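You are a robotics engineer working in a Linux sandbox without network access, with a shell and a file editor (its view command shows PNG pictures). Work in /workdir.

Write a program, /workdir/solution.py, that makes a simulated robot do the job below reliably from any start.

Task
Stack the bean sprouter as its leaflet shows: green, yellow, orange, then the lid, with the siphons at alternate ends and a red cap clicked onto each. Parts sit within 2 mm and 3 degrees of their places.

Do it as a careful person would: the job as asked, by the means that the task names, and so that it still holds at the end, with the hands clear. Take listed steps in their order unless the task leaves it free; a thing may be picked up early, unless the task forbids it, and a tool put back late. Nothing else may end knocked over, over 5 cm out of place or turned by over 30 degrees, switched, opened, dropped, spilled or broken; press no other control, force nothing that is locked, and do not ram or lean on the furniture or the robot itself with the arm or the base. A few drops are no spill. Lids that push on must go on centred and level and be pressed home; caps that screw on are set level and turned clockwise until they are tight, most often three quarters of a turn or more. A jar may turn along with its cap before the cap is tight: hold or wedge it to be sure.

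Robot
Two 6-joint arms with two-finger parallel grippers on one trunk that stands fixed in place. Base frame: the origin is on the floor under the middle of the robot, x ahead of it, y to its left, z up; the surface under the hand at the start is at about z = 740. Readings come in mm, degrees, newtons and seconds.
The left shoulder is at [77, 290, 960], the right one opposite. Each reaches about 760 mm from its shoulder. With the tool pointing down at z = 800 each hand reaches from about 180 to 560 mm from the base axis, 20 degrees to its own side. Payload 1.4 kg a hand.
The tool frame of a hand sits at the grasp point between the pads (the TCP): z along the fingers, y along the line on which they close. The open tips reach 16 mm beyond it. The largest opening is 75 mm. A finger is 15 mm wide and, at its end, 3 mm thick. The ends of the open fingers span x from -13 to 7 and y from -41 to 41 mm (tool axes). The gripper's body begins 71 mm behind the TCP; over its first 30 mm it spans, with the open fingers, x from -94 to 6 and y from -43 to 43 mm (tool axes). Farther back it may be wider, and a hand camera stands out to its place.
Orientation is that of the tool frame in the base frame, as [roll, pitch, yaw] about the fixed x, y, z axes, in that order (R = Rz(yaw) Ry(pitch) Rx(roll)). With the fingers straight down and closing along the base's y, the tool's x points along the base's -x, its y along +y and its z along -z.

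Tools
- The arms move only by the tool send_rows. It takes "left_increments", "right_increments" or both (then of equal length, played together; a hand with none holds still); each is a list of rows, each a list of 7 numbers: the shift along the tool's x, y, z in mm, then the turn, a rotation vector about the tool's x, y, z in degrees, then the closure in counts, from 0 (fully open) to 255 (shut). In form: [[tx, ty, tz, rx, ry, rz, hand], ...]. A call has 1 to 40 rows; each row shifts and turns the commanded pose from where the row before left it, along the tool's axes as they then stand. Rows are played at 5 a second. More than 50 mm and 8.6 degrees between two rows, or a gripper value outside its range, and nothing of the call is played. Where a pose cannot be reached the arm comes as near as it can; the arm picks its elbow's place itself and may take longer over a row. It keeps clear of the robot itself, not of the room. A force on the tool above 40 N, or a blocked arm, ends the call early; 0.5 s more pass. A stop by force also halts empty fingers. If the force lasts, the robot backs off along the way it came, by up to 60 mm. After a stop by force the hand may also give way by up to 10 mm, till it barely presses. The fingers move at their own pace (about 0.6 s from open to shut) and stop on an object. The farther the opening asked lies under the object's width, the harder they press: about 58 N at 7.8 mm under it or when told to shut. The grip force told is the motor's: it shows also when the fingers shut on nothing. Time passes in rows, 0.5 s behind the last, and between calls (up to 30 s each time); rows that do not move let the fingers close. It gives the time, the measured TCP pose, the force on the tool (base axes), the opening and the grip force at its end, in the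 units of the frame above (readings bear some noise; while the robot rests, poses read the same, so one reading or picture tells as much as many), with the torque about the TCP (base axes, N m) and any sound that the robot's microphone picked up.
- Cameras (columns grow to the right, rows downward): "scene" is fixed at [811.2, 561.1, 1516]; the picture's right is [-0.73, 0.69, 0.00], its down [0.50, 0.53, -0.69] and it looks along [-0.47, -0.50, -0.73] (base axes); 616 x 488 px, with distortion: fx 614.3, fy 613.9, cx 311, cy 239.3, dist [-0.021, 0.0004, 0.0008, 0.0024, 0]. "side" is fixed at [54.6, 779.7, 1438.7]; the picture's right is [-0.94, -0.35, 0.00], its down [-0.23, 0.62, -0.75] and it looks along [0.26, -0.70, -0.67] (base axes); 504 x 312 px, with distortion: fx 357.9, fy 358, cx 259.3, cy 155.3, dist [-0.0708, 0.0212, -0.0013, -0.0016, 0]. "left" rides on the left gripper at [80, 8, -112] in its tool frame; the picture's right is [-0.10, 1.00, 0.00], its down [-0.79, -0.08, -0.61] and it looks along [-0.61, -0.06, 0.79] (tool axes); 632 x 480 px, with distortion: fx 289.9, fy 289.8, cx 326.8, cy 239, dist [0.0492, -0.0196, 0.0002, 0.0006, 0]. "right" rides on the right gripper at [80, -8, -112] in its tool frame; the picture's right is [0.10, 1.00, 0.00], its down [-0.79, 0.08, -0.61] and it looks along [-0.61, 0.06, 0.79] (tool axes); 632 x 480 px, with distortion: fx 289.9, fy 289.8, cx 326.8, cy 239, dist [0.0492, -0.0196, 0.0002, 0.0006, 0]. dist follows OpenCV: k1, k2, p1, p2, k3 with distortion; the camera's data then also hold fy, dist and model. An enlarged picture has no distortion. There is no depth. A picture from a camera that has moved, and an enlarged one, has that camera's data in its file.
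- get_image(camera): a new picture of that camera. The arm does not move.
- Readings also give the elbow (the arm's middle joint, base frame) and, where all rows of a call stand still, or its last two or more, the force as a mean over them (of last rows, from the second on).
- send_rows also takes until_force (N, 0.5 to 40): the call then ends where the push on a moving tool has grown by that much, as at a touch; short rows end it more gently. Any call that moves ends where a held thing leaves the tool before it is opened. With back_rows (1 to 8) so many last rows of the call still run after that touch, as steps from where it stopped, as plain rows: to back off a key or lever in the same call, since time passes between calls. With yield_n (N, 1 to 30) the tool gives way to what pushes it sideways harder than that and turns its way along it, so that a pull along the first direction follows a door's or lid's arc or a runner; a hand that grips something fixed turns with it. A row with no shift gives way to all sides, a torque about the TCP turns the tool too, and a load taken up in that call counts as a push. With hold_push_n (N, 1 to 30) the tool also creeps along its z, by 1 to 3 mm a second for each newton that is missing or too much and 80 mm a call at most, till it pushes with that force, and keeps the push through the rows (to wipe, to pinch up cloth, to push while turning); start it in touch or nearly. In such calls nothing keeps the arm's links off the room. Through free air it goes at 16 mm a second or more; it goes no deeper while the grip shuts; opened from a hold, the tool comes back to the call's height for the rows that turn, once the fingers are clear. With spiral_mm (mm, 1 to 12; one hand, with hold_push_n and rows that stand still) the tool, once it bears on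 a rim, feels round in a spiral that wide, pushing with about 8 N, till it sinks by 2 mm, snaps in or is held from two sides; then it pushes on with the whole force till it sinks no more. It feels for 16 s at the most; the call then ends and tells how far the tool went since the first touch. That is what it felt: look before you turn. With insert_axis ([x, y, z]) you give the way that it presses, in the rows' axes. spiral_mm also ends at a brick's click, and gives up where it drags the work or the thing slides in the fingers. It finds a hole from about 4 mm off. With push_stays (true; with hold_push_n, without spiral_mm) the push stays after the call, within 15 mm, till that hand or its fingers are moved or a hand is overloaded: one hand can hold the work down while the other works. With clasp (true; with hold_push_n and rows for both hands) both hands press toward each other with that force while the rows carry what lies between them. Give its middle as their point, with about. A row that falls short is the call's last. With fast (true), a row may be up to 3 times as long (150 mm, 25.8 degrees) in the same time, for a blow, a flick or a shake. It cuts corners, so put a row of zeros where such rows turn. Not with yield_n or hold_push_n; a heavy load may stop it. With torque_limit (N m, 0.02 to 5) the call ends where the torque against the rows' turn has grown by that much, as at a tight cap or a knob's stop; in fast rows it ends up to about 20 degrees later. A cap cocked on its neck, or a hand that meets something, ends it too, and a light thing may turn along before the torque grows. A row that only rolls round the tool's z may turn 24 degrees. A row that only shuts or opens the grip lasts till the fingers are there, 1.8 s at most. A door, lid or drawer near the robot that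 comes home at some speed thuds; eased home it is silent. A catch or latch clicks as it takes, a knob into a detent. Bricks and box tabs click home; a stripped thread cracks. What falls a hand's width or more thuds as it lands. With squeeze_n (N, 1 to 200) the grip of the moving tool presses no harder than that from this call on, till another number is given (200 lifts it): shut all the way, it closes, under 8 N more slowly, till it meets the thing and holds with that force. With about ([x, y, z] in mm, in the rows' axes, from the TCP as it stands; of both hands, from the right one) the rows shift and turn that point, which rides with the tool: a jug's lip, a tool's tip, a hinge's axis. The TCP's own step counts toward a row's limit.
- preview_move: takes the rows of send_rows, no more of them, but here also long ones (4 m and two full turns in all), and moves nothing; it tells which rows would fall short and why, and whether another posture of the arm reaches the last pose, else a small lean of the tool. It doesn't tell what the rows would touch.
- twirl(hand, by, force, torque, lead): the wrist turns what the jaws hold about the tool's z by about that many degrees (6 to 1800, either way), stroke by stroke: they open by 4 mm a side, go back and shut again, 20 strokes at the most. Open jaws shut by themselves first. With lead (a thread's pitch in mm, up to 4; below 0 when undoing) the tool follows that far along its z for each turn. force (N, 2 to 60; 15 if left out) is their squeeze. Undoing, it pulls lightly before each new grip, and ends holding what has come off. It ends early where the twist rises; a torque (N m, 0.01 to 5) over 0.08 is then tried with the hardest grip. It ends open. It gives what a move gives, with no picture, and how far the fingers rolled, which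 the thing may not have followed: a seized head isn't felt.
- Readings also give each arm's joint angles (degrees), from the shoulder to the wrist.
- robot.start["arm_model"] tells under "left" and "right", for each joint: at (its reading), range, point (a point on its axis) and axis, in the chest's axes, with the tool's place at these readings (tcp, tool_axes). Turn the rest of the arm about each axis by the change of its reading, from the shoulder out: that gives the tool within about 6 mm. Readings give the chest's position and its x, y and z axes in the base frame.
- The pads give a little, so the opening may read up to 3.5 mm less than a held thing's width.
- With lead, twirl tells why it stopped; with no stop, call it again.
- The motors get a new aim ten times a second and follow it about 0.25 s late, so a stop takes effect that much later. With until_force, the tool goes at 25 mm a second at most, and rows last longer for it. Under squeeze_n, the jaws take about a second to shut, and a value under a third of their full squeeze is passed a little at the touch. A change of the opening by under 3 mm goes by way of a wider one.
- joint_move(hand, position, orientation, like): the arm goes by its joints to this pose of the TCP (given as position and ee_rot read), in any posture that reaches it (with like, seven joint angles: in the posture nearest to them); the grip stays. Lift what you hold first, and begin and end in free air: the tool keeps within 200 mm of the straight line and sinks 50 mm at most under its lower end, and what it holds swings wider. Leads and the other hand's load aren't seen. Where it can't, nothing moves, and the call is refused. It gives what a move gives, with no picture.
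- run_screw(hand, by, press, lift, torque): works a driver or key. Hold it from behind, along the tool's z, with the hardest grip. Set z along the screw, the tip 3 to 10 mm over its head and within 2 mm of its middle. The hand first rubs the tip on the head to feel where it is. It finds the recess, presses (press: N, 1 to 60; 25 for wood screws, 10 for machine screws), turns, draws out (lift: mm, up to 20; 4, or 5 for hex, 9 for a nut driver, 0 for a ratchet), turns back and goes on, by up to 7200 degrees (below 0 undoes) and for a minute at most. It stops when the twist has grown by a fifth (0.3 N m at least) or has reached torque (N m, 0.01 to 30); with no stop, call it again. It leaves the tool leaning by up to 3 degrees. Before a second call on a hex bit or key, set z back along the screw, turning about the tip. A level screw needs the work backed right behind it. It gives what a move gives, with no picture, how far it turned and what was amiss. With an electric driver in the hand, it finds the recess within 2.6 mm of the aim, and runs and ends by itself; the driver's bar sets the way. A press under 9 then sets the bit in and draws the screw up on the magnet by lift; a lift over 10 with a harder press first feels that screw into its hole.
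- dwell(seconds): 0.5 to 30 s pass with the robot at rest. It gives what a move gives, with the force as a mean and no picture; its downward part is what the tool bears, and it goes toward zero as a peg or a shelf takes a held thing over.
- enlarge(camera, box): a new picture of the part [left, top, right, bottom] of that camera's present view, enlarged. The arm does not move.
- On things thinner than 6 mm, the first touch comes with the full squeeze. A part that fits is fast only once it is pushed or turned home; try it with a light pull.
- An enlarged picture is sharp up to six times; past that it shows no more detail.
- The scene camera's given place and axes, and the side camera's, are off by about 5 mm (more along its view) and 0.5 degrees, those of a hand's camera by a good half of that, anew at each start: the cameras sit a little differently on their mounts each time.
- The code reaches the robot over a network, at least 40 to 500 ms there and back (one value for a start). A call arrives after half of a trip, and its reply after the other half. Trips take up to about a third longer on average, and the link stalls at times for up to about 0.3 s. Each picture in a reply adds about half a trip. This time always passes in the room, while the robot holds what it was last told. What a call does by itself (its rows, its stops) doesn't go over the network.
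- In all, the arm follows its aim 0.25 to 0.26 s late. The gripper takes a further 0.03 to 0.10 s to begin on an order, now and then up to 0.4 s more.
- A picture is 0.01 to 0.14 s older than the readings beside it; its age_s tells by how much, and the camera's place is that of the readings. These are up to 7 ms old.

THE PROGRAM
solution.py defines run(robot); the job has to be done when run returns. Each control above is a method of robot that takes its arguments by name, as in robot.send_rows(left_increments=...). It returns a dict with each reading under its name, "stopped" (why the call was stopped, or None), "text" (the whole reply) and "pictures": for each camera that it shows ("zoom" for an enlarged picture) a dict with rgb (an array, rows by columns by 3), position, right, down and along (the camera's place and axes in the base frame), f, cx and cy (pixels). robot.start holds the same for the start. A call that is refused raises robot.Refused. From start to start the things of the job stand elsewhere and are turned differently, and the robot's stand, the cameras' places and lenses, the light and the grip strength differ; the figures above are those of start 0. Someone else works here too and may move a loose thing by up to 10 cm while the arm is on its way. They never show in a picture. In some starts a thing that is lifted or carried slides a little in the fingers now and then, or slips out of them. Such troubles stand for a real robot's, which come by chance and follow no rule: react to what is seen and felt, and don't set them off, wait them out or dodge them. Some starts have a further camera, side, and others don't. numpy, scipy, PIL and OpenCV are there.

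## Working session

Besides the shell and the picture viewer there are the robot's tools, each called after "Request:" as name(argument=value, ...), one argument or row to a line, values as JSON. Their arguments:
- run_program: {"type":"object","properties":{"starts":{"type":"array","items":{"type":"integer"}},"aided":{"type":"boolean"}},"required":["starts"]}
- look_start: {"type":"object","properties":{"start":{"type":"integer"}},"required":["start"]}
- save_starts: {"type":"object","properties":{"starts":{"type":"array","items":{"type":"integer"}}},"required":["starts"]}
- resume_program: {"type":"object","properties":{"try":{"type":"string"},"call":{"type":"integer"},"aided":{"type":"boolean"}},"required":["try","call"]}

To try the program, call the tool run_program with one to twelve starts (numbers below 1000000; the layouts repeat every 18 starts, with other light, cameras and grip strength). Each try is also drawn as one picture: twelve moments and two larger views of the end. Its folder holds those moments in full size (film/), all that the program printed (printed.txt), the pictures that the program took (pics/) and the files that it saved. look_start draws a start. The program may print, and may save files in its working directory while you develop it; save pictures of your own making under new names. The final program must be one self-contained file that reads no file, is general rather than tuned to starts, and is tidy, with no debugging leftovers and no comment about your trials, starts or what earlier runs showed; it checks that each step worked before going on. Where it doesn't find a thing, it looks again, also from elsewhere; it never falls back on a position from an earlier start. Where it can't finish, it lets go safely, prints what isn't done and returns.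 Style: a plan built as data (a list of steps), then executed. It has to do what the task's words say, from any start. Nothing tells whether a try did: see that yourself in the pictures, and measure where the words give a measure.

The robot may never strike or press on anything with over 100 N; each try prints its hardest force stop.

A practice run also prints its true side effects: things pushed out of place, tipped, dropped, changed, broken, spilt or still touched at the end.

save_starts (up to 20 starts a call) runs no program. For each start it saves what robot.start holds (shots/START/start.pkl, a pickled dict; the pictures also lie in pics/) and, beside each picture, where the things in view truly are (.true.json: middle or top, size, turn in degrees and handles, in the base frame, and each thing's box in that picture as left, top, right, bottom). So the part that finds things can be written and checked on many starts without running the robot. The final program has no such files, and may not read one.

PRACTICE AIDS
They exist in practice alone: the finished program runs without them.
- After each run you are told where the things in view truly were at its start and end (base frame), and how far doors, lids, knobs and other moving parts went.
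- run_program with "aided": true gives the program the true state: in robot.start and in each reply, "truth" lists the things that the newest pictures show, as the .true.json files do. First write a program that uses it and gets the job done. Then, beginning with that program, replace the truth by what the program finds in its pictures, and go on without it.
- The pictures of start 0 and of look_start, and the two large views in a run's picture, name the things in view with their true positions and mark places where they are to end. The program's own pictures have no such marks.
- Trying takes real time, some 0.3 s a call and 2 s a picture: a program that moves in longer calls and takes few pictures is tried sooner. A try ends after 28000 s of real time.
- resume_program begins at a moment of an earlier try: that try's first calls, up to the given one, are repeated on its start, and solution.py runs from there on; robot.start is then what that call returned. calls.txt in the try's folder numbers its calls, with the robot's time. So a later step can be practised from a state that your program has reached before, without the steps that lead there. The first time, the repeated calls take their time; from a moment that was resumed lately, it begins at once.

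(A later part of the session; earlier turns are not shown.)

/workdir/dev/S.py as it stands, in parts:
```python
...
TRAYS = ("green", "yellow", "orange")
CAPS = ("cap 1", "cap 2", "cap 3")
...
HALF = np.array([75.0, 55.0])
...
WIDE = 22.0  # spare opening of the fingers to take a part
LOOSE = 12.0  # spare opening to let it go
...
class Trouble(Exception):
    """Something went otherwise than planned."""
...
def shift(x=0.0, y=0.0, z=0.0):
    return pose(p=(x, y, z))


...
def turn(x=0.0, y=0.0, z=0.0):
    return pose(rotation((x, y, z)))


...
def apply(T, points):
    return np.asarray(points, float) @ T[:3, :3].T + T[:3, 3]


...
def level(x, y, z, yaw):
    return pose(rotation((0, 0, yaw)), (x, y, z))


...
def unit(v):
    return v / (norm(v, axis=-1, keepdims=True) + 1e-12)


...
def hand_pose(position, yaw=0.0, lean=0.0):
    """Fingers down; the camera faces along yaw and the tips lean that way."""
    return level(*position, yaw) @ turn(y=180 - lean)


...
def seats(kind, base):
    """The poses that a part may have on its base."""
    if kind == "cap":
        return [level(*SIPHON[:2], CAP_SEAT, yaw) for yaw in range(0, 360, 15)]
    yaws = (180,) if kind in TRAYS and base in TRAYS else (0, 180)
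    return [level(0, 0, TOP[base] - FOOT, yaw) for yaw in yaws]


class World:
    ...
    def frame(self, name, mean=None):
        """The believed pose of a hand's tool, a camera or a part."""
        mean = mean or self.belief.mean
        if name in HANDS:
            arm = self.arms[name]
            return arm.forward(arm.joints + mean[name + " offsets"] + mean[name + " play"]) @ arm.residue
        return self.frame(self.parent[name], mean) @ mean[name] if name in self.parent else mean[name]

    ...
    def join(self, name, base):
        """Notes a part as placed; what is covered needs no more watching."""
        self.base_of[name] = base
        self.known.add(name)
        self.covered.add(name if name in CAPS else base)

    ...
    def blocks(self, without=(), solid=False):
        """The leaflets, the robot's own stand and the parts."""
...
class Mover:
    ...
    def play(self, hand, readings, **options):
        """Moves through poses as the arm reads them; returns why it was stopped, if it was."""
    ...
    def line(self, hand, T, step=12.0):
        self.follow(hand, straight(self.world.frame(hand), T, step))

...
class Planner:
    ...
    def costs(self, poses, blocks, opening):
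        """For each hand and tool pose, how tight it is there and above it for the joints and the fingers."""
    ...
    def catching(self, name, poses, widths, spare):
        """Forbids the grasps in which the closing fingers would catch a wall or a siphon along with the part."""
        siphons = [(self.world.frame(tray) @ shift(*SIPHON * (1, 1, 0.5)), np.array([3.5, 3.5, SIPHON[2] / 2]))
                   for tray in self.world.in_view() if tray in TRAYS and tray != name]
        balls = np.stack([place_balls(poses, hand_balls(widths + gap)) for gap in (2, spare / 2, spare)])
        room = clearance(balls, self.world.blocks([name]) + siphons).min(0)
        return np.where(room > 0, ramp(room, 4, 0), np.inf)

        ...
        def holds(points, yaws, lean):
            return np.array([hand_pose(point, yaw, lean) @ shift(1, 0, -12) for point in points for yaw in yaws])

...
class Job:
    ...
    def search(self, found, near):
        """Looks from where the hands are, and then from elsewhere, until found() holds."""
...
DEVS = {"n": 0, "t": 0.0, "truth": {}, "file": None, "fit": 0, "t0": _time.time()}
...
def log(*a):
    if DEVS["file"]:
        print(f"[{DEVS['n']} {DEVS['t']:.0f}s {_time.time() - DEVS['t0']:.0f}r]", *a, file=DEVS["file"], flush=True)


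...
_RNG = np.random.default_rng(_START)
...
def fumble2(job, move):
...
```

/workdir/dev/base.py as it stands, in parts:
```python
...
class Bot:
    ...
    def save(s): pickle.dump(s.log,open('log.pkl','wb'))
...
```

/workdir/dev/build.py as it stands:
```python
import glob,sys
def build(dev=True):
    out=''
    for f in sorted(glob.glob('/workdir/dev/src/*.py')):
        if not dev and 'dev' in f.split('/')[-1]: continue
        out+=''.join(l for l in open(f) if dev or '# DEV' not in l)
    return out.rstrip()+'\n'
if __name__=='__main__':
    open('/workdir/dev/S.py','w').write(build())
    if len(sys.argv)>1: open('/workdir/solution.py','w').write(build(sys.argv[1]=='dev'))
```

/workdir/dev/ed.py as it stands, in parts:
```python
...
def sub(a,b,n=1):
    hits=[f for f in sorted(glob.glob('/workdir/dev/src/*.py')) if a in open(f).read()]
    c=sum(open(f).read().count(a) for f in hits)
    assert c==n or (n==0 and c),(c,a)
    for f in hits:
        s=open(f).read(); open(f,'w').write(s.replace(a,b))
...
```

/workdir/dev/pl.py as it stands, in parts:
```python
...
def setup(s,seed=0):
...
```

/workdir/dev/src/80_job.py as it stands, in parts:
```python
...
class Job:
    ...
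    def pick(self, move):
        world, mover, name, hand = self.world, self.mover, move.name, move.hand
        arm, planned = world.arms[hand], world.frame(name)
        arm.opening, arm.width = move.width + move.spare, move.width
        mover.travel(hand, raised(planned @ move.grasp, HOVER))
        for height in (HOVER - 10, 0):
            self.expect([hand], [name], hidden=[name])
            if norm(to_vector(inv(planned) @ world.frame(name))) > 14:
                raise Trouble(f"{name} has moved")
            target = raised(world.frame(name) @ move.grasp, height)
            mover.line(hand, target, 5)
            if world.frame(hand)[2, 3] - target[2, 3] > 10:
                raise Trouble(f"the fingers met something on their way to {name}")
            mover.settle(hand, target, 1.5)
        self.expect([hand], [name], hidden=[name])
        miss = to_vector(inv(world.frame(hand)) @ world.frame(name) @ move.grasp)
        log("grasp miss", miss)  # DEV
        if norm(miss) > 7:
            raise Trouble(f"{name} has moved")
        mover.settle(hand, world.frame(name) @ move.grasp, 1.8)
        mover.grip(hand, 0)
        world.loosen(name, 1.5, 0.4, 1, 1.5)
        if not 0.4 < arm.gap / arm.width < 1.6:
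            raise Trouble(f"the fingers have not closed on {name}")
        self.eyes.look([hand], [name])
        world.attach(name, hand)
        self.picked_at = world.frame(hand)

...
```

```bash
cd /workdir/dev && cat src/60_motion.py; grep -n "def blocks" -A28 src/40_belief.py
```

```text
# ------------------------------------------------------------------- moving

class Mover:
    """Brings the tools to true poses by ways that keep clear of everything known."""

    def __init__(self, robot, world):
        self.robot, self.world = robot, world
        self.lowered = 0.0
        self.stations = {hand: self.station_poses(arm) for hand, arm in world.arms.items()}

    def rows(self, hand, readings):
        arm = self.world.arms[hand]
        closure = round(255 * (1 - arm.opening / OPEN))
        return [[*to_vector(inv(a) @ b).round(4).tolist(), closure] for a, b in zip([arm.reading] + readings, readings)]

    def play(self, hand, readings, **options):
        """Moves through poses as the arm reads them; returns why it was stopped, if it was."""
        rows = self.rows(hand, readings)
        for first in range(0, len(rows), 40):
            reply = self.robot.send_rows(**{hand + "_increments": rows[first:first + 40]}, **options)
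            self.world.note(reply)
            if "left the tool" in str(reply["stopped"]):
                self.world.note(self.robot.dwell(seconds=1.0))
            self.check_load(hand)
            if "out of reach" in reply["text"]:
                raise Trouble(f"the {hand} hand fell short")
            if reply["stopped"]:
                return reply["stopped"]
        return None

    def check_load(self, hand):
        name, arm = self.world.load(hand), self.world.arms[hand]
        if name and arm.gap < 0.4 * arm.width:
            self.world.attach(name, None)
            self.world.known.discard(name)
            raise Trouble(f"{name} has left the fingers")

    def readings(self, hand, poses):
        return [self.world.arms[hand].bent(T, -self.world.offsets(hand)) for T in poses]

    def follow(self, hand, poses):
        stopped = self.play(hand, self.readings(hand, poses))
        if stopped:
            raise Trouble(f"the {hand} hand was stopped: {stopped}")

    def line(self, hand, T, step=12.0):
        self.follow(hand, straight(self.world.frame(hand), T, step))

    def lower(self, hand, depth):
        """A slow stroke downward; where it meets something, the soft arm presses by about 2 N for each mm left."""
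        self.lowered += depth
        self.line(hand, shift(z=-depth) @ self.world.frame(hand), 3)

    def touch(self, hand, depth, force):
        """A stroke downward that ends where it meets something; tells whether it did."""
        now = self.world.frame(hand)
        return bool(self.play(hand, self.readings(hand, straight(now, shift(z=-depth) @ now, 3)), until_force=force))

    def rise(self, hand, least=0.0, aside=(0.0, 0.0)):
        """Takes back the strokes downward, and so their pressure."""
        height, self.lowered = max(self.lowered, least), 0.0
        start = shift(*aside) @ self.world.frame(hand)
        self.follow(hand, straight(start, shift(z=height) @ start, 8))

    def retreat(self, hand):
        """Rises, slanting as far as it takes to get past the robot's body and to stay within reach."""
        now = self.world.frame(hand)
        ways = [straight(now, shift(ahead, 0, share * max(self.lowered, HOVER)) @ now, 8)
                for ahead, share in ((0, 1), (15, 1), (-15, 1), (0, 0.5), (30, 1), (-30, 1), (60, 1))]
        self.lowered = 0.0
        self.follow(hand, next((way for way in ways if self.playable(hand, way)), []))

    def settle(self, hand, T, tolerance):
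        """Repeats a short move until the readings have got there, as friction holds the joints back."""
        for _ in range(4):
            if norm((self.world.frame(hand) - T)[:3, 3] * (1, 1, 0.7)) < tolerance:
                return
            self.line(hand, T, 8)

    def approach(self, hand, T, tolerance):
        """Comes down to T with a run-up that moves every joint the same way each time, so that friction repeats."""
        arm = self.world.arms[hand]
        ways = np.sign(arm.inverse(shift(z=20) @ T) - arm.inverse(T) + (1, 0, 0, 0, 1, 1))
        for repeat in range(5):
            now, push = self.world.frame(hand), arm.push
            aim = between(T, now, 0.35 if repeat else 0)
            run_up = [arm.bent(shift(z=height) @ aim, ways * bias)
                      for height, bias in ((15, 1.2), (15, 1.2), (12, 0.6), (9, 0), (6, 0), (3, 0), (0, 0))]
            self.follow(hand, straight(now, shift(z=max(T[2, 3] + 15 - now[2, 3], 0)) @ now, 7) + run_up)
            rest = (self.world.frame(hand) - T)[:3, 3]
            if rest[2] > 3 and arm.push > push + 9:
                self.lowered += rest[2] + HOVER
                self.retreat(hand)
                raise Trouble(f"the {hand} hand met something on its way down")
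            if norm(rest * (1, 1, 0.3)) < tolerance + 0.1 * repeat:
                return

    def grip(self, hand, opening):
        arm = self.world.arms[hand]
        arm.opening = opening
        self.play(hand, [arm.reading])

    def swept(self, hand, poses):
        """The balls of an arm and its load at each pose."""
        world, arm, poses = self.world, self.world.arms[hand], np.asarray(poses)
        balls, name = arm.balls(poses, max(arm.gap, arm.opening)), world.load(hand)
        if name:
            return np.hstack([balls, place_balls(poses @ world.belief.mean[name], part_balls(kind_of(name)))])
        return balls

    def routes(self, hand, A, B, floor, margin):
        """Ways from A to B that rise, draw in or swerve at both ends; the low and direct ones come first."""
        arm = self.world.arms[hand]
        options = np.array([*itertools.product(range(0, 200, 20), (0, 60, 130, 200), (0, -60, 60), (0, 0.5, 0.8, 1))])
        for rise, pull, swerve, slant in options[np.argsort(np.abs(options) @ (1, 0.5, 2, 150), kind="stable")]:
            bends = []
            for T in (A, B):
                up = max(max(min(A[2, 3], B[2, 3]), floor) + rise - T[2, 3], 0)
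                x, y = arm.base[:2] - T[:2, 3]
                inward = np.clip(math.hypot(x, y) - 220, 0, pull)
                step = apply(turn(z=math.degrees(math.atan2(y, x))), (inward, swerve, up))
                bends += [shift(z=(1 - slant) * up) @ T, shift(*step) @ T]
            a, c, b, d = bends
            if self.world.margin(hand, bends + [B]).min() > margin:
                legs = [straight(A, a, 20), straight(a, c, 25), arm.arc(c, d), straight(d, b, 25), straight(b, B, 20)]
                yield [T for leg in legs for T in leg + leg[-1:]]

    def travel(self, hand, goal):
        """Takes the first route with room to spare, or else the one with most."""
        world, start, name = self.world, self.world.frame(hand), self.world.load(hand)
        blocks, neighbour = world.blocks([name], solid=True), world.balls(other(hand))
        hanging = start[2, 3] - self.swept(hand, [start])[0, :, 2].min()
        floor = TABLE + hanging + (40 if name in CAPS else 70)
        needed = min(world.margin(hand, start), np.clip(world.margin(hand, goal), -4, 2)) - 1
        best, most = None, 0.0
        for poses in self.routes(hand, start, goal, floor, needed):
            if world.margin(hand, poses).min() < needed:
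                continue
            path = np.array([start] + poses)
            balls = self.swept(hand, path)
            room = np.minimum(clearance(balls, blocks), ball_clearance(balls, neighbour) - 15)
            upright = [(norm((path - path[i])[:, :2], axis=(1, 2)) < 0.01) & (room > room[i] - 4) for i in (0, -1)]
            least = np.where(np.any(upright, 0), np.inf, room).min()
            if least > most + 2.5 and self.playable(hand, poses):
                best, most = self.paced(hand, path, room), least
            if most > 30:
                break
        if best is None:
            raise Blocked(f"no clear way for the {hand} hand")
        log("route", hand, round(min(most, 999)), len(best))  # DEV
        self.follow(hand, best)

    def paced(self, hand, path, room):
        """The path in steps that are the shorter the less room there is, as fast joints lag unevenly."""
        turns = np.abs(np.diff(self.world.arms[hand].inverse(path), axis=0)).max(1)
        allowed = np.clip(ndimage.minimum_filter1d(room, 5)[1:] / 8, 1.5, 7)
        counts = np.maximum(np.ceil(turns / allowed), 1).astype(int)
        return [between(A, B, (i + 1) / count) for A, B, count in zip(path, path[1:], counts) for i in range(count)]

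    def playable(self, hand, poses):
        """Asks the robot whether the arm gets through the poses without meeting the robot itself."""
        rows = self.rows(hand, self.readings(hand, poses[::-1][::1 + len(poses) // 20][::-1]))
        reply = self.robot.preview_move(**{hand + "_increments": rows})
        self.world.listen(reply)
        return "fall short" not in reply["text"]

    @staticmethod
    def station_poses(arm):
        """Tool poses all over an arm's reach, for it to wait and watch at."""
        options = itertools.product(range(-72, 73, 12), range(200, 621, 60), (150, 210, 270, 330),
                                    range(-75, 76, 25), (0, 15, 30, 45))
        poses = np.array([level(*arm.base[:2], TABLE, bearing) @ hand_pose((radius, 0, height), swing, lean)
                          for bearing, radius, height, swing, lean in options])
        return poses[arm.margin(poses, 0) > 3]

    def watch(self, hand, point, way=(), elsewhere=False):
        """Brings a hand to where it is clear of the other's way and its camera sees a point from another side."""
        world, partner = self.world, other(hand)
        now = world.frame(hand)
        poses = np.concatenate([[now], self.stations[hand]])
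        cameras = poses @ world.belief.mean[hand + " camera"]
        rays = point - cameras[:, :3, 3]
        x, y, z = np.einsum("nji,nj->in", cameras[:, :3, :3], rays)
        framing = ramp(np.abs(np.arctan2(x, z)), 0.3, 1.0) + ramp(np.abs(np.arctan2(y, z) + 0.32), 0.06, 0.45)
        cost = np.abs(norm(rays, axis=1) - 290) + 500 * framing + 200 * ramp(-unit(rays)[:, 2], 0.7, 0.3)
        cost[1:] += 40 + 0.08 * norm(poses[1:, :3, 3] - now[:3, 3], axis=1) + 1e4 * (world.margin(hand, poses[1:]) < 6)
        if elsewhere:
            cost += 300 * ramp(unit(rays) @ unit(rays[0]), 0.8, 1)
        others = world.arms[partner].balls([world.frame(partner), *way], OPEN)
        if way:
            view = unit(point - (way[-1] @ world.belief.mean[partner + " camera"])[:3, 3])
            cost += 150 * ramp(unit(rays) @ view, 0.55, 1)
        blocks = world.blocks(solid=True)
        probes = point + np.array([(0, 0, 0), (50, 0, 0), (-50, 0, 0), (0, 50, 0), (0, -50, 0)])
        choices = []
        for i in np.argsort(cost)[:np.sum(cost < (1e4 if way else 450))]:
            balls = self.swept(hand, poses[i:i + 1])
            if ball_clearance(balls, others)[0] > 60 and clearance(balls, blocks)[0] > 30:
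                choices.append((cost[i] + 250 * (1 - in_sight(cameras[i, :3, 3], probes, [], others[-1]).mean()), i))
            if len(choices) == 40:
                break
        log("watch", hand, [round(c) for c, _ in sorted(choices)[:3]])  # DEV
        self.visit(hand, [poses[i] for _, i in sorted(choices)[:8]])

    def park(self, hand):
        """Takes a hand to a place nearby that is well away from all parts."""
        world, now = self.world, self.world.frame(hand)
        poses = np.concatenate([[now], self.stations[hand]])
        poses = poses[np.argsort(norm((poses - now) * (100, 100, 100, 1), axis=(1, 2)))[:1500]]
        balls, blocks = self.swept(hand, poses), world.blocks(solid=True)
        spare = [clearance(balls, blocks[:2]) - 40, clearance(balls, blocks[2:]) - 110,
                 ball_clearance(balls, world.balls(other(hand))) - 60, world.margin(hand, poses) - 6]
        self.visit(hand, poses[np.min(spare, 0) > 0][:80:10])

    def visit(self, hand, poses):
        """Goes to the first of the poses to which there is a way."""
        for T in poses:
            try:
                return None if np.allclose(T, self.world.frame(hand)) else self.travel(hand, T)
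            except Trouble:
                continue
        raise Blocked(f"no free place for the {hand} hand")
223:    def blocks(self, without=(), solid=False):
224-        """The leaflets, the robot's own stand and the parts."""
225-        blocks = [self.leaflet_block(), (shift(10, 0, 832), np.array([155, 435, 35]))]
226-        bottom = max([TABLE] + [self.frame(name)[2, 3] + TOP[name] - FOOT for name in self.covered & set(without)])
227-        for name in PARTS:
228-            if name in self.known.union(self.base_of) - self.covered.union(without):
229-                T = self.frame(name)
230-                blocks += part_blocks(kind_of(name), T, solid)
231-                if self.base_of.get(name) in self.covered:
232-                    under = abs(T[2, 3] - bottom) / 2
233-                    blocks.append((T @ shift(z=-under), np.append(HALF, under)))
234-        return blocks
235-
236-    def balls(self, hand):
237-        return self.arms[hand].balls(self.frame(hand), self.arms[hand].gap)[0]
238-
239-    def margin(self, hand, poses):
240-        return self.arms[hand].margin(np.asarray(poses), self.offsets(hand))
241-
```

```bash
cd /workdir/dev && cat > tc3.py <<'EOF'
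from pl import *
from multiprocessing import Pool
def scene(i):
    r=np.random.default_rng(i); st,w,p=setup(i%18); base='dish'
    for n in TRAYS[:1+i//18%3]:
        S_=seats(n,base); w.belief.mean[n]=w.frame(base)@S_[r.integers(len(S_))]; w.join(n,base); base=n
    while True:
        c=np.array([42,0])+r.normal(size=2)*(12 if i%2 else 35); L=level(*c,19,r.uniform(0,360))@turn(y=90)@shift(z=-10.5)
        P=apply(L,np.array([(0,y,z) for y in np.linspace(-8,8,9) for z in np.linspace(0,21,11)]))
        if (np.abs(P[:,:2])<HALF-3).all() and norm(P[:,:2]-(42,0),axis=1).min()>4: break
    if i>=108:   # roll until it meets something
        d=unit(np.cross(L[:3,2],(0,0,1)))*r.choice((-1,1))
        while True:
            Q=P+d*0.3
            if not((np.abs(Q[:,:2])<HALF-3).all() and norm(Q[:,:2]-(42,0),axis=1).min()>4): break
            P=Q; L=shift(*d*0.3)@L
    w.belief.mean['cap 1']=w.frame(base)@L
    return w,p,L
OPT=list(itertools.product((0,20,-20,33,50),(22,12,7),(0,4,-4),(0,2.5)))
def case(i):
    w,p,L=scene(i); T=w.frame('cap 1'); blocks=w.blocks(['cap 1']); middle,axis=apply(T,(0,0,11)),T[:3,2]
    out=[]
    for lean,spare,x,z in OPT:
        picks=np.array([shift(z=z)@hand_pose(middle,math.degrees(math.atan2(axis[1],axis[0]))+y,lean)@shift(1+x,0,-12) for y in range(0,360,15)])
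        askew=np.minimum(np.abs(picks[:,:3,1]@axis),1); widths=21*askew+16*np.sqrt(1-askew**2)
        out.append(np.isfinite((p.costs(picks,blocks,widths+spare)+p.catching('cap 1',picks,widths,spare)).min(0)))
    return np.array(out)
if __name__=='__main__':
    with Pool(2) as P_: R=np.array(P_.map(case,range(180)))
    np.save('tc3.npy',R); O=np.array(OPT)
    for sp in (12,7):
      for x in (0,4):
        for z in (0,2.5):
          for ys in (2,1):
            m=(O[:,1]>=sp)&(np.abs(O[:,2])<=x)&(O[:,3]<=z)
            ok=R[:,m][:,:,::ys].any((1,2)); print(sp,x,z,ys*15,'none',(~ok[:108]).sum(),'/108',(~ok[108:]).sum(),'/72')
EOF
python3 build.py dev && time OMP_NUM_THREADS=1 python3 tc3.py
```

```text
12 0 0 30 none 41 /108 47 /72
12 0 0 15 none 35 /108 38 /72
12 0 2.5 30 none 22 /108 37 /72
12 0 2.5 15 none 18 /108 28 /72
12 4 0 30 none 22 /108 36 /72
12 4 0 15 none 14 /108 29 /72
12 4 2.5 30 none 11 /108 30 /72
12 4 2.5 15 none 8 /108 22 /72
7 0 0 30 none 35 /108 45 /72
7 0 0 15 none 26 /108 35 /72
7 0 2.5 30 none 14 /108 36 /72
7 0 2.5 15 none 7 /108 25 /72
7 4 0 30 none 14 /108 31 /72
7 4 0 15 none 7 /108 28 /72
7 4 2.5 30 none 4 /108 26 /72
7 4 2.5 15 none 4 /108 18 /72
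real	1m27.773s
user	2m40.483s
sys	0m0.177s
```

```bash
cd /workdir/dev && sed -i 's/(0,20,-20,33,50),(22,12,7)/(0,20,-20,33,50,-38),(22,12,7)/' tc3.py && cat >> tc3.py <<'EOF'
    for i in np.flatnonzero(~R.any((1,2))):
        w,p,L=scene(i); P=apply(L,np.array([(0,y,z) for y in (-8,8) for z in (0,21)])); print(i,apply(L,(0,0,10.5))[:2].round(),round(math.degrees(math.atan2(L[1,2],L[0,2]))),(HALF-3-np.abs(P[:,:2]).max(0)).round())
EOF
time OMP_NUM_THREADS=1 python3 tc3.py
```

```text
12 0 0 30 none 41 /108 47 /72
12 0 0 15 none 35 /108 38 /72
12 0 2.5 30 none 22 /108 37 /72
12 0 2.5 15 none 18 /108 28 /72
12 4 0 30 none 22 /108 36 /72
12 4 0 15 none 14 /108 29 /72
12 4 2.5 30 none 11 /108 30 /72
12 4 2.5 15 none 8 /108 22 /72
7 0 0 30 none 35 /108 45 /72
7 0 0 15 none 26 /108 35 /72
7 0 2.5 30 none 14 /108 36 /72
7 0 2.5 15 none 7 /108 25 /72
7 4 0 30 none 14 /108 31 /72
7 4 0 15 none 7 /108 28 /72
7 4 2.5 30 none 4 /108 26 /72
7 4 2.5 15 none 4 /108 18 /72
20 [ 56. -17.] 36 [ 2. 22.]
22 [59. 43.] 172 [2. 0.]
24 [ 54. -41.] -178 [7. 3.]
64 [ 51. -33.] -110 [10.  6.]
110 [47. 44.] -179 [15.  0.]
111 [61. 35.] -73 [0. 5.]
115 [-45. -39.] -64 [15.  0.]
116 [45. 41.] -18 [14.  0.]
124 [-64. -38.] -91 [0. 4.]
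125 [ 60. -26.] 65 [ 0. 13.]
144 [ 41. -40.] 33 [18.  0.]
145 [ 61. -30.] 75 [ 0. 10.]
148 [-59. -33.] -128 [0. 6.]
149 [ 34. -43.] 176 [27.  0.]
150 [-13.  39.] 62 [47.  0.]
151 [ 60. -26.] -112 [ 0. 13.]
152 [ 44. -42.] -166 [16.  0.]
162 [-63.  37.] 87 [0. 4.]
163 [-62. -37.] -80 [0. 3.]
167 [-60. -36.] 114 [0. 3.]
172 [-61.   9.] 110 [ 0. 30.]
178 [-63.  -4.] -86 [ 0. 37.]
real	1m38.530s
user	2m59.566s
sys	0m0.195s
```

```bash
cd /workdir && ls -d runs/* 2>/dev/null | tail -3; ls | head -20; cat dev/lg
```

```text
runs/054_start184
runs/054_start185
runs/054_start186
__pycache__
dev
lay.py
mont.py
pics
runs
shots
solution.py
start0
#!/bin/bash
# lg RUN_START [from to] [pattern to drop]
f=$(ls -d /workdir/runs/$(printf %03d ${1%_*})_start${1#*_})/log.txt
awk -v a=${2:-0} -v b=${3:-99999} '{n=substr($1,2)+0; if(n>=a&&n<=b) print}' $f | grep -Ev "${4:-fit#|  rows}" | sed -E 's/ [0-9]+s [0-9]+r\] +/ /; s/^\[//; s/  +/ /g; s/\[ /[/g; s/ \]/]/g; s/\.0([], ])/\1/g; s/-0\.([] ])/0\1/g; s/\.([] ])/\1/g; s/,//g' | cut -c1-${W:-170}
```

```bash
cd /workdir && python3 - <<'EOF'
import glob,re,collections
G=collections.defaultdict(list)
for f in sorted(glob.glob('runs/0[345]*_start*/log.txt')):
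    name=None; wait=False; last=None
    for l in open(f):
        if 'MOVE' in l: name=l.split('MOVE')[1].split()[0]; fallen='base None' in l
        if 'grasp miss' in l: wait=True; last=None
        m=re.search(r'rows .* gap ([\d.]+)',l)
        if m and wait: last=float(m.group(1))
        elif wait and last is not None and not m:
            G[name+('*' if fallen and name=='cap' else '')].append(last); wait=False
for k,v in G.items(): print(k,len(v),sorted(collections.Counter(round(x) for x in v).items()))
EOF
```

```text
green 116 [(2, 97), (3, 19)]
cap 290 [(14, 66), (15, 224)]
yellow 121 [(2, 106), (3, 15)]
orange 124 [(2, 108), (3, 15), (25, 1)]
lid 122 [(13, 84), (14, 21), (49, 16), (50, 1)]
cap* 14 [(14, 2), (15, 12)]
```

```bash
cd /workdir/dev && cat ed.py && python3 - <<'EOF'
from ed import sub
sub('80_job.py','if not 0.4 < arm.gap / arm.width < 1.6:','if not 0.4 * arm.width < arm.gap < arm.width + 1.2:')
sub('80_job.py','raise Trouble(f"the fingers have not closed on {name}")','raise Trouble(f"the fingers have not closed on {name} alone")')
EOF
grep -n "def find_fallen" -A45 src/50_eyes.py; grep -n "def scan" -A60 src/50_eyes.py
```

```text
import glob
def sub(a,b,n=1):
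    hits=[f for f in sorted(glob.glob('/workdir/dev/src/*.py')) if a in open(f).read()]
    c=sum(open(f).read().count(a) for f in hits)
    assert c==n or (n==0 and c),(c,a)
    for f in hits:
        s=open(f).read(); open(f,'w').write(s.replace(a,b))
def span(a,b,new):
    hits=[f for f in sorted(glob.glob('/workdir/dev/src/*.py')) if a in open(f).read()]
    assert len(hits)==1,(hits,a)
    s=open(hits[0]).read(); assert s.count(a)==1,a; i=s.index(a); j=s.index(b,i+1) if b else len(s)
    open(hits[0],'w').write(s[:i]+new+s[j:])
267:    def find_fallen(self, camera, name, height):
268-        """Looks for a tray or the lid that lies on other things at about that height, near where it was last."""
269-        world, view, former = self.world, self.take(camera), self.world.frame(name)
270-        for guess in box_candidates(view, name, height):
271-            if name in world.known or norm((guess - former)[:2, 3]) > 200 or not self.aimed(view):
272-                continue
273-            close, fits = self.take(camera, apply(guess, corners(name, 30))), []
274-            for rest in box_rests():
275-                world.belief.set(name, guess @ rest, FALLEN)
276-                fits.append(self.match(close, name))
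277-            world.belief.mean[name] = former
278-            best = max(fits, key=lambda fit: fit.support * min(fit.seen, 0.6))
279-            log("fallen", camera, name, sorted(round(float(f.support), 2) for f in fits)[::-1][:6], round(best.seen, 2), round(tilt_of(best.pose)), _truth(name, best.pose))  # DEV
280-            if best.support > 0.5:
281-                self.recognise(close, name, [best.pose], FALLEN)
282-
283-    def surface(self, view, pixel):
284-        """The height of what a small thing at this pixel rests on."""
285-        heights = [TABLE]
286-        for name in set(self.world.in_view()) - set(CAPS):
287-            T = self.world.frame(name) @ shift(z=FLOOR[name])
288-            if (np.abs(apply(inv(T), view.on_plane(pixel, T[2, 3] + CAP_RADIUS))[:2]) < HALF).all():
289-                heights.append(T[2, 3])
290-        return max(heights)
291-
292-    def find_cap(self, view, name):
293-        """Tries the red spots in turn; once the work has begun, a cap may also lie or stand on its head."""
294-        world, former = self.world, self.world.belief.mean.get(name)
295-        near = (300, 100) if former is None else former[:2, 3]
296-        rests = cap_rests() if self.surveyed else [pose()]
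297-        spots = [(view.on_plane(pixel, self.surface(view, pixel) + 9.5) - (0, 0, 9.5), area)
298-                 for pixel, area in red_spots(view)]
299-        for foot, area in sorted(spots, key=lambda spot: norm(spot[0][:2] - near)):
300-            if not (90 < area / view.scale(foot) ** 2 < 700 and self.vacant(name, shift(*foot))):
301-                continue
302-            box = self.around(name, shift(*foot))
303-            close = self.take(view.camera, box)
304-            fits = [self.try_cap(close, name, shift(*foot) @ rest) for rest in rests]
305-            if not any(fit.support > 0.75 and fit.seen > 0.6 for fit in fits):
306-                continue
307-            poses = [fit.pose for fit in fits if fit.support > 0.45]
308-            if len(poses) > 1:
309-                views = [close] + [self.take(camera, box) for camera in self.lenses if camera != view.camera]
310-                poses.sort(key=lambda T: -sum(self.cap_likeness(each, name, T) for each in views if each))
311-                log("cap rests", [(round(tilt_of(T)), round(math.degrees(math.atan2(T[1, 2], T[0, 2]))), [round(float(self.cap_likeness(each, name, T)), 2) for each in views if each]) for T in poses[:4]], _truth("cap", poses[0]))  # DEV
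312-            self.accept(close, name, self.try_cap(close, name, poses[0]))
193:    def scan(self, camera):
194-        """Tracks the known parts in a whole picture and looks for the others; returns the verdicts on the known."""
195-        world, view = self.world, self.take(camera)
196-        for name in world.in_view():
197-            if name in TRAYS and not self.aimed(view):
198-                self.recognise(view, name, box_candidates(view, name, world.frame(name)[2, 3]))
199-        verdicts = self.track([Sight(view, name) for name in world.in_view() if self.aimed(view)])
200-        for name in world.carried.difference(CAPS, world.known, world.base_of):
201-            if world.beside("dish", name) < 30:
202-                self.find_fallen(camera, name, world.next_level())
203-        for name in PARTS:
204-            view.pose = world.frame(camera + " camera")
205-            if name in world.known or not (name in TRAYS or self.aimed(view)):
206-                continue
207-            if name in CAPS:
208-                self.find_cap(view, name)
209-            elif name != "lid" or "dish" in world.known:  # The dish's rim would pass for the lid.
210-                height = world.frame(name)[2, 3] if name in world.base_of else TABLE
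211-                self.recognise(view, name, box_candidates(view, name, height))
212-        if (world.leaflet is None or not self.surveyed) and self.aimed(view):
213-            foot, score = leaflet_foot(view)
214-            log("leaflet", camera, round(score, 2), None if foot is None else foot[:2, 3])  # DEV
215-            if score > self.leaflet_score:
216-                world.leaflet, self.leaflet_score = foot, score
217-        return verdicts
218-
219-    def vacant(self, name, T):
220-        """Whether a part could be at T, for all that is known of the others."""
221-        if min(norm(T[:2, 3] - arm.base[:2]) for arm in self.world.arms.values()) > 680:
222-            return False
223-        if self.world.leaflet is not None and apply(inv(self.world.leaflet), T[:3, 3])[0] > 60 * (name not in CAPS):
224-            return False
225-        rivals = [rival for rival in self.world.known if rival != name and (rival in CAPS) == (name in CAPS)]
226-        apart = 13 if name in CAPS else 95 if name == "lid" and T[2, 3] == TABLE else 30
227-        return all(norm((self.world.frame(rival) - T) @ (0, 0, 10, 1)) > apart for rival in rivals)
228-
229-    def shows_siphon(self, view, name, T):
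230-        """Whether the siphon of a tray at T would be in plain sight, and the picture has it there."""
231-        spots, blocks = apply(T, SIPHON + 4 * RING), self.world.blocks([name])[1:] + part_blocks(name, T)
232-        clear = in_sight(view.pose[:3, 3], spots, blocks, self.arms_before(view)) & view.shows(view.project(spots))
233-        return clear.all() and siphon_contrast(view, T) > 0.48
234-
235-    def recognise(self, view, name, guesses, doubt=STANDING):
236-        """Takes the guess that an enlarged picture bears out, if there is one."""
237-        world, new = self.world, name not in self.world.known
238-        former = world.belief.mean.get(name)
239-        for guess in guesses:
240-            if not self.vacant(name, guess):
241-                continue
242-            if former is not None and guess[:3, 0] @ former[:3, 0] < 0:
243-                guess = guess @ turn(z=180)
244-            if new:
245-                world.belief.set(name, guess, doubt)
246-            fit = self.match(view, name, guess, 14)
247-            if fit.support < 0.4 or fit.seen < 0.45:
248-                continue
249-            close = self.take(view.camera, self.around(name, fit.pose))
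250-            fit = self.match(close, name, fit.pose, 5)
251-            if not convincing(name, fit):
252-                continue
253-            if new and name in TRAYS and name not in {*world.base_of, *world.base_of.values()}:Traceback (most recent call last):
  File "<stdin>", line 2, in <module>
  File "/workdir/dev/ed.py", line 5, in sub
    assert c==n or (n==0 and c),(c,a)
           ^^^^^^^^^^^^^^^^^^^^
AssertionError: (0, '80_job.py')
```

```bash
cd /workdir/dev && python3 - <<'EOF'
from ed import sub
sub('if not 0.4 < arm.gap / arm.width < 1.6:','if not 0.4 * arm.width < arm.gap < arm.width + 1.2:')
sub('raise Trouble(f"the fingers have not closed on {name}")','raise Trouble(f"the fingers have not closed on {name} alone")')
sub('''        moves = []
        for (lean, final), spare in itertools.product(turns + carries, (WIDE, LOOSE)):
            picks = holds([middle], math.degrees(math.atan2(axis[1], axis[0])) + yaws, lean)
''','''        ways = math.degrees(math.atan2(axis[1], axis[0])) + np.arange(0, 360, 15)
        dodges, moves = [(0, 0), (2.5, 0), (2.5, 4), (2.5, -4)], []
        for (lean, final), spare, (up, aside) in itertools.product(turns + carries, (WIDE, LOOSE, NARROW), dodges):
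            picks = holds([middle + (0, 0, up)], ways, lean) @ shift(aside)
''')
sub('''            picking += self.catching(name, picks, widths, spare)
''','''            picking += self.catching(name, picks, widths, spare) + up + abs(aside)
''')
sub('''LOOSE = 12.0  # spare opening to let it go
''','''LOOSE = 12.0  # spare opening to let it go
NARROW = 7.0  # spare opening to take a cap that has fallen into a tight spot
''')
sub('''def fumble2(job, move):
    key = "f2" + move.name
''','''def fumble2(job, move):
    key = "f2" + move.name
    if 9000 <= _START < 10000 and move.name in CAPS and "f2" + move.base not in DEVS:
        DEVS["f2" + move.base] = 1; w = job.world; DEVS["last"] = DEVS["n"]
        job.mover.line(move.hand, shift(*unit(_RNG.normal(size=2)) * _RNG.uniform(5, 10), _RNG.uniform(-5, 15)) @ w.frame(move.hand))
        DEVS["drop"] = 1.0
        job.mover.play(move.hand, [w.arms[move.hand].reading])
''')
EOF
python3 build.py dev && time OMP_NUM_THREADS=1 python3 tc2.py 54
```

```text
20 [ 56. -17.] 36 [ 2. 22.] inf 16 
22 [59. 43.] 172 [2. 0.] inf 16 
24 [ 54. -41.] -178 [7. 3.] inf 16 
54 inf 3
real	0m57.962s
user	1m51.546s
sys	0m0.958s
```

Request:
run_program(
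  starts=[9001,9002,9003,9004,9005,9006],
  aided=true,
)

```text
start 9001: the program ran to its end; ended at 1331 s after 1085 calls; force stops 0; side effects: none; picture: runs/055_start9001/film.png
truly, at the start (base frame, mm): sprouter drip dish middle [476.0, -39.0, 763.0], turned -167.0 degrees; green seed tray middle [293.0, 165.0, 762.0], turned -97.0 degrees; yellow seed tray middle [440.0, -337.0, 762.0], turned 178.0 degrees; orange seed tray middle [485.0, 204.0, 762.0], turned 108.0 degrees; sprouter lid middle [307.0, -167.0, 756.0], turned -95.0 degrees; siphon cap middle [235.0, 60.0, 750.0], turned -2.0 degrees; siphon cap middle [248.0, -13.0, 750.0], turned 37.0 degrees; siphon cap middle [323.0, 7.0, 750.0], turned -93.0 degrees; cone disc middle [264.0, -475.0, 771.0], turned -90.0 degrees; cone disc middle [354.0, -475.0, 771.0], turned -90.0 degrees; red sealing ring middle [454.0, -470.0, 761.0], turned -90.0 degrees; cone disc middle [264.0, -570.0, 771.0], turned -90.0 degrees; cone disc middle [354.0, -570.0, 771.0], turned -90.0 degrees; drying board middle [364.0, -570.0, 760.0], turned -90.0 degrees; drum hood middle [454.0, -570.0, 777.0], turned -90.0 degrees; cone disc middle [264.0, -665.0, 771.0], turned -90.0 degrees
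truly, at the end (base frame, mm): sprouter drip dish middle [476.0, -39.0, 763.0], turned -167.0 degrees; green seed tray middle [477.0, -39.0, 800.0], turned 14.0 degrees; yellow seed tray middle [477.0, -38.0, 836.0], turned -166.0 degrees; orange seed tray middle [476.0, -39.0, 872.0], turned 13.0 degrees; sprouter lid middle [476.0, -38.0, 902.0], turned -167.0 degrees; siphon cap middle [436.0, -48.0, 837.0], turned -110.0 degrees; siphon cap middle [517.0, -29.0, 873.0], turned 150.0 degrees; siphon cap middle [518.0, -29.0, 801.0], turned -9.0 degrees; sprouter leaflet middle [695.0, -36.0, 873.0], turned -96.0 degrees
green on dish: 0.5 mm and 0.1 degrees off
cap onto green: cap 2 has left the fingers
cap on green: clicked
yellow on green: 0.7 mm and 0.0 degrees off
cap onto yellow: cap 3 has left the fingers
cap on yellow: clicked
orange on yellow: 0.1 mm and 0.1 degrees off
cap onto orange: cap 3 has left the fingers
cap onto orange: cap 3 has moved
cap on orange: clicked
lid on orange: 0.2 mm and 0.0 degrees off
The sprouter is stacked.

start 9002: the program ran to its end; ended at 1150 s after 1028 calls; force stops 0; side effects: none; picture: runs/055_start9002/film.png
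truly, at the start (base frame, mm): sprouter drip dish middle [550.0, 112.0, 763.0], turned 176.0 degrees; green seed tray middle [401.0, 333.0, 762.0], turned 97.0 degrees; yellow seed tray middle [622.0, -164.0, 762.0], turned -5.0 degrees; orange seed tray middle [565.0, 273.0, 762.0], turned 82.0 degrees; sprouter lid middle [446.0, -177.0, 756.0], turned -91.0 degrees; siphon cap middle [434.0, 48.0, 750.0], turned 173.0 degrees; siphon cap middle [351.0, 177.0, 750.0], turned 21.0 degrees; siphon cap middle [462.0, -5.0, 750.0], turned -63.0 degrees; cone disc middle [364.0, -375.0, 771.0], turned -90.0 degrees; cone disc middle [454.0, -375.0, 771.0], turned -90.0 degrees; cone disc middle [364.0, -470.0, 771.0], turned -90.0 degrees; red sealing ring middle [554.0, -370.0, 761.0], turned -90.0 degrees; cone disc middle [454.0, -470.0, 771.0], turned -90.0 degrees; drying board middle [464.0, -470.0, 760.0], turned -90.0 degrees
truly, at the end (base frame, mm): sprouter drip dish middle [551.0, 112.0, 763.0], turned 176.0 degrees; green seed tray middle [551.0, 111.0, 800.0], turned 176.0 degrees; yellow seed tray middle [551.0, 110.0, 836.0], turned -4.0 degrees; orange seed tray middle [550.0, 111.0, 872.0], turned 176.0 degrees; sprouter lid middle [551.0, 111.0, 902.0], turned -4.0 degrees; siphon cap middle [509.0, 114.0, 801.0], turned -177.0 degrees; siphon cap middle [592.0, 107.0, 837.0], turned 44.0 degrees; siphon cap middle [509.0, 114.0, 873.0], turned -152.0 degrees; sprouter leaflet middle [805.0, 164.0, 873.0], turned -78.0 degrees; cone disc middle [454.0, -375.0, 771.0], turned -90.0 degrees; cone disc middle [364.0, -375.0, 771.0], turned -90.0 degrees; red sealing ring middle [554.0, -370.0, 761.0], turned -90.0 degrees
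green on dish: 0.4 mm and 0.0 degrees off
cap onto green: cap 2 has left the fingers
cap on green: clicked
yellow on green: 0.6 mm and 0.0 degrees off
cap onto yellow: cap 3 has left the fingers
cap on yellow: clicked
orange on yellow: 0.5 mm and 0.0 degrees off
cap onto orange: cap 3 has left the fingers
cap on orange: clicked
lid on orange: 1.1 mm and 0.2 degrees off
The sprouter is stacked.

start 9003: the program ran to its end; ended at 853 s after 837 calls; force stops 0; side effects: none; picture: runs/055_start9003/film.png
truly, at the start (base frame, mm): sprouter drip dish middle [431.0, 76.0, 763.0], turned 92.0 degrees; green seed tray middle [273.0, 393.0, 762.0], turned 43.0 degrees; yellow seed tray middle [443.0, -117.0, 762.0], turned 73.0 degrees; orange seed tray middle [520.0, 419.0, 762.0], turned -157.0 degrees; sprouter lid middle [296.0, -115.0, 756.0], turned -89.0 degrees; siphon cap middle [272.0, 204.0, 750.0], turned 0.0 degrees; siphon cap middle [241.0, 164.0, 750.0], turned -29.0 degrees; siphon cap middle [304.0, 18.0, 750.0], turned 106.0 degrees; cone disc middle [264.0, -325.0, 771.0], turned -90.0 degrees; cone disc middle [354.0, -325.0, 771.0], turned -90.0 degrees; sprouter leaflet middle [671.0, 80.0, 873.0], turned -85.0 degrees; red sealing ring middle [454.0, -320.0, 761.0], turned -90.0 degrees; cone disc middle [264.0, -420.0, 771.0], turned -90.0 degrees; cone disc middle [354.0, -420.0, 771.0], turned -90.0 degrees; drying board middle [364.0, -420.0, 760.0], turned -90.0 degrees
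truly, at the end (base frame, mm): sprouter drip dish middle [431.0, 76.0, 763.0], turned 92.0 degrees; green seed tray middle [431.0, 76.0, 800.0], turned -88.0 degrees; yellow seed tray middle [431.0, 76.0, 836.0], turned 92.0 degrees; orange seed tray middle [431.0, 76.0, 872.0], turned -88.0 degrees; sprouter lid middle [296.0, -115.0, 756.0], turned -89.0 degrees; cone disc middle [264.0, -325.0, 771.0], turned -90.0 degrees; cone disc middle [354.0, -325.0, 771.0], turned -90.0 degrees; red sealing ring middle [454.0, -320.0, 761.0], turned -90.0 degrees; cone disc middle [264.0, -420.0, 771.0], turned -90.0 degrees; cone disc middle [354.0, -420.0, 771.0], turned -90.0 degrees; drying board middle [364.0, -420.0, 760.0], turned -90.0 degrees; drum hood middle [454.0, -420.0, 777.0], turned -90.0 degrees; white parting disc middle [354.0, -515.0, 781.0], turned -90.0 degrees; cone disc middle [264.0, -515.0, 771.0], turned -90.0 degrees; drum base middle [454.0, -520.0, 793.0], turned -90.0 degrees; separator leaflet middle [653.0, -450.0, 873.0], turned -90.0 degrees
green on dish: 0.7 mm and 0.1 degrees off
cap onto green: cap 1 has left the fingers
cap on green: clicked
yellow on green: 0.4 mm and 0.2 degrees off
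cap onto yellow: cap 2 has left the fingers
cap onto yellow: cap 2 has left the fingers
cap on yellow: clicked
orange on yellow: 0.0 mm and 0.2 degrees off
cap onto orange: no grasp brings cap 1 nearer to its place
cap onto orange: can't find cap 1
cap onto orange: can't find cap 1
Giving up: too many attempts
Not done: cap onto orange
Not done: lid onto orange

start 9004: the program ran to its end; ended at 941 s after 795 calls; force stops 0; side effects: none; picture: runs/055_start9004/film.png
truly, at the start (base frame, mm): sprouter drip dish middle [474.0, 78.0, 763.0], turned 57.0 degrees; green seed tray middle [337.0, 329.0, 762.0], turned -48.0 degrees; yellow seed tray middle [492.0, -116.0, 762.0], turned -93.0 degrees; orange seed tray middle [522.0, 328.0, 762.0], turned 93.0 degrees; sprouter lid middle [333.0, -172.0, 756.0], turned -109.0 degrees; siphon cap middle [263.0, 93.0, 750.0], turned 89.0 degrees; siphon cap middle [306.0, 41.0, 750.0], turned 48.0 degrees; siphon cap middle [310.0, 167.0, 750.0], turned 114.0 degrees; cone disc middle [314.0, -375.0, 771.0], turned -90.0 degrees; cone disc middle [404.0, -375.0, 771.0], turned -90.0 degrees; red sealing ring middle [504.0, -370.0, 761.0], turned -90.0 degrees; cone disc middle [314.0, -470.0, 771.0], turned -90.0 degrees; cone disc middle [404.0, -470.0, 771.0], turned -90.0 degrees; drying board middle [414.0, -470.0, 760.0], turned -90.0 degrees; drum hood middle [504.0, -470.0, 777.0], turned -90.0 degrees; sprouter leaflet middle [718.0, 130.0, 873.0], turned -96.0 degrees
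truly, at the end (base frame, mm): sprouter drip dish middle [474.0, 78.0, 763.0], turned 57.0 degrees; green seed tray middle [473.0, 79.0, 800.0], turned 57.0 degrees; yellow seed tray middle [474.0, 79.0, 836.0], turned -123.0 degrees; orange seed tray middle [473.0, 79.0, 872.0], turned 57.0 degrees; sprouter lid middle [473.0, 79.0, 902.0], turned -123.0 degrees; siphon cap middle [451.0, 43.0, 837.0], turned -82.0 degrees; siphon cap middle [496.0, 114.0, 801.0], turned 44.0 degrees; siphon cap middle [496.0, 114.0, 873.0], turned 23.0 degrees; sprouter leaflet middle [718.0, 130.0, 873.0], turned -96.0 degrees
green on dish: 0.6 mm and 0.1 degrees off
cap onto green: cap 2 has left the fingers
cap on green: clicked
yellow on green: 0.8 mm and 0.0 degrees off
cap onto yellow: cap 1 has left the fingers
cap on yellow: clicked
orange on yellow: 0.5 mm and 0.1 degrees off
cap onto orange: cap 3 has left the fingers
cap on orange: clicked
lid on orange: 0.4 mm and 0.2 degrees off
The sprouter is stacked.

start 9005: the program ran to its end; ended at 1100 s after 1029 calls; force stops 1, the hardest at 40 N; side effects: none; picture: runs/055_start9005/film.png
truly, at the start (base frame, mm): sprouter drip dish middle [455.0, 160.0, 763.0], turned 113.0 degrees; green seed tray middle [262.0, 373.0, 762.0], turned -100.0 degrees; yellow seed tray middle [488.0, -62.0, 762.0], turned 106.0 degrees; orange seed tray middle [471.0, 413.0, 762.0], turned -140.0 degrees; sprouter lid middle [282.0, -13.0, 756.0], turned 70.0 degrees; siphon cap middle [348.0, 219.0, 750.0], turned 166.0 degrees; siphon cap middle [246.0, 223.0, 750.0], turned -88.0 degrees; siphon cap middle [282.0, 111.0, 750.0], turned 22.0 degrees; cone disc middle [264.0, -275.0, 771.0],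 turned -90.0 degrees; cone disc middle [354.0, -275.0, 771.0], turned -90.0 degrees; red sealing ring middle [454.0, -270.0, 761.0], turned -90.0 degrees; sprouter leaflet middle [683.0, 240.0, 873.0], turned -91.0 degrees; cone disc middle [264.0, -370.0, 771.0], turned -90.0 degrees; cone disc middle [354.0, -370.0, 771.0], turned -90.0 degrees; drying board middle [364.0, -370.0, 760.0], turned -90.0 degrees; drum hood middle [454.0, -370.0, 777.0], turned -90.0 degrees
truly, at the end (base frame, mm): sprouter drip dish middle [455.0, 160.0, 763.0], turned 113.0 degrees; green seed tray middle [455.0, 159.0, 800.0], turned -66.0 degrees; yellow seed tray middle [455.0, 159.0, 836.0], turned 114.0 degrees; orange seed tray middle [455.0, 159.0, 872.0], turned -66.0 degrees; sprouter lid middle [454.0, 159.0, 902.0], turned 114.0 degrees; siphon cap middle [471.0, 120.0, 873.0], turned -8.0 degrees; siphon cap middle [472.0, 121.0, 801.0], turned 55.0 degrees; siphon cap middle [438.0, 197.0, 837.0], turned 32.0 degrees; sprouter leaflet middle [683.0, 240.0, 873.0], turned -91.0 degrees; cone disc middle [354.0, -275.0, 771.0], turned -90.0 degrees; cone disc middle [264.0, -275.0, 771.0], turned -90.0 degrees; red sealing ring middle [454.0, -270.0, 761.0], turned -90.0 degrees
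green onto dish: green not seen where expected
green on dish: 0.4 mm and 0.1 degrees off
cap onto green: cap 3 has left the fingers
cap on green: clicked
yellow on green: 0.1 mm and 0.2 degrees off
cap onto yellow: cap 1 has left the fingers
cap on yellow: clicked
orange on yellow: 0.5 mm and 0.0 degrees off
cap onto orange: cap 3 has left the fingers
cap onto orange: the left hand was stopped: stopped in row 1 (left hand): the force on the tool passed its limit at 40 N (the readings are from after the stop); the commanded pose is now the measured one
cap onto orange: cap 3 has left the fingers
cap on orange: clicked
lid on orange: 0.6 mm and 0.1 degrees off
The sprouter is stacked.

start 9006: the program ran to its end; ended at 737 s after 822 calls; force stops 0; side effects: none; picture: runs/055_start9006/film.png
truly, at the start (base frame, mm): sprouter drip dish middle [533.0, 99.0, 763.0], turned -159.0 degrees; green seed tray middle [382.0, 299.0, 762.0], turned 79.0 degrees; yellow seed tray middle [572.0, -232.0, 762.0], turned 26.0 degrees; orange seed tray middle [608.0, 293.0, 762.0], turned -17.0 degrees; sprouter lid middle [383.0, -233.0, 756.0], turned 82.0 degrees; siphon cap middle [416.0, 16.0, 750.0], turned -111.0 degrees; siphon cap middle [459.0, -65.0, 750.0], turned 95.0 degrees; siphon cap middle [506.0, -59.0, 750.0], turned -46.0 degrees; cone disc middle [364.0, -425.0, 771.0], turned -90.0 degrees; cone disc middle [454.0, -425.0, 771.0], turned -90.0 degrees; cone disc middle [364.0, -520.0, 771.0], turned -90.0 degrees; red sealing ring middle [554.0, -420.0, 761.0], turned -90.0 degrees; cone disc middle [454.0, -520.0, 771.0], turned -90.0 degrees; drying board middle [464.0, -520.0, 760.0], turned -90.0 degrees; drum hood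 middle [554.0, -520.0, 777.0], turned -90.0 degrees; cone disc middle [364.0, -615.0, 771.0], turned -90.0 degrees
truly, at the end (base frame, mm): sprouter drip dish middle [533.0, 99.0, 763.0], turned -159.0 degrees; green seed tray middle [534.0, 99.0, 800.0], turned -159.0 degrees; yellow seed tray middle [534.0, 99.0, 836.0], turned 21.0 degrees; orange seed tray middle [534.0, 99.0, 872.0], turned -159.0 degrees; sprouter lid middle [383.0, -233.0, 756.0], turned 82.0 degrees; cone disc middle [364.0, -425.0, 771.0], turned -90.0 degrees; cone disc middle [454.0, -425.0, 771.0], turned -90.0 degrees; cone disc middle [364.0, -520.0, 771.0], turned -90.0 degrees; red sealing ring middle [554.0, -420.0, 761.0], turned -90.0 degrees; cone disc middle [454.0, -520.0, 771.0], turned -90.0 degrees; drying board middle [464.0, -520.0, 760.0], turned -90.0 degrees; drum hood middle [554.0, -520.0, 777.0], turned -90.0 degrees; cone disc middle [364.0, -615.0, 771.0], turned -90.0 degrees; white parting disc middle [454.0, -615.0, 781.0], turned -90.0 degrees
green on dish: 0.4 mm and 0.2 degrees off
cap onto green: cap 1 has left the fingers
cap on green: clicked
yellow onto green: yellow not seen where expected
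yellow on green: 0.5 mm and 0.0 degrees off
cap onto yellow: cap 3 has left the fingers
cap on yellow: clicked
orange on yellow: 0.3 mm and 0.4 degrees off
cap onto orange: no grasp brings cap 3 nearer to its place
cap onto orange: can't find cap 3
cap onto orange: can't find cap 3
Giving up: too many attempts
Not done: cap onto orange
Not done: lid onto orange
```

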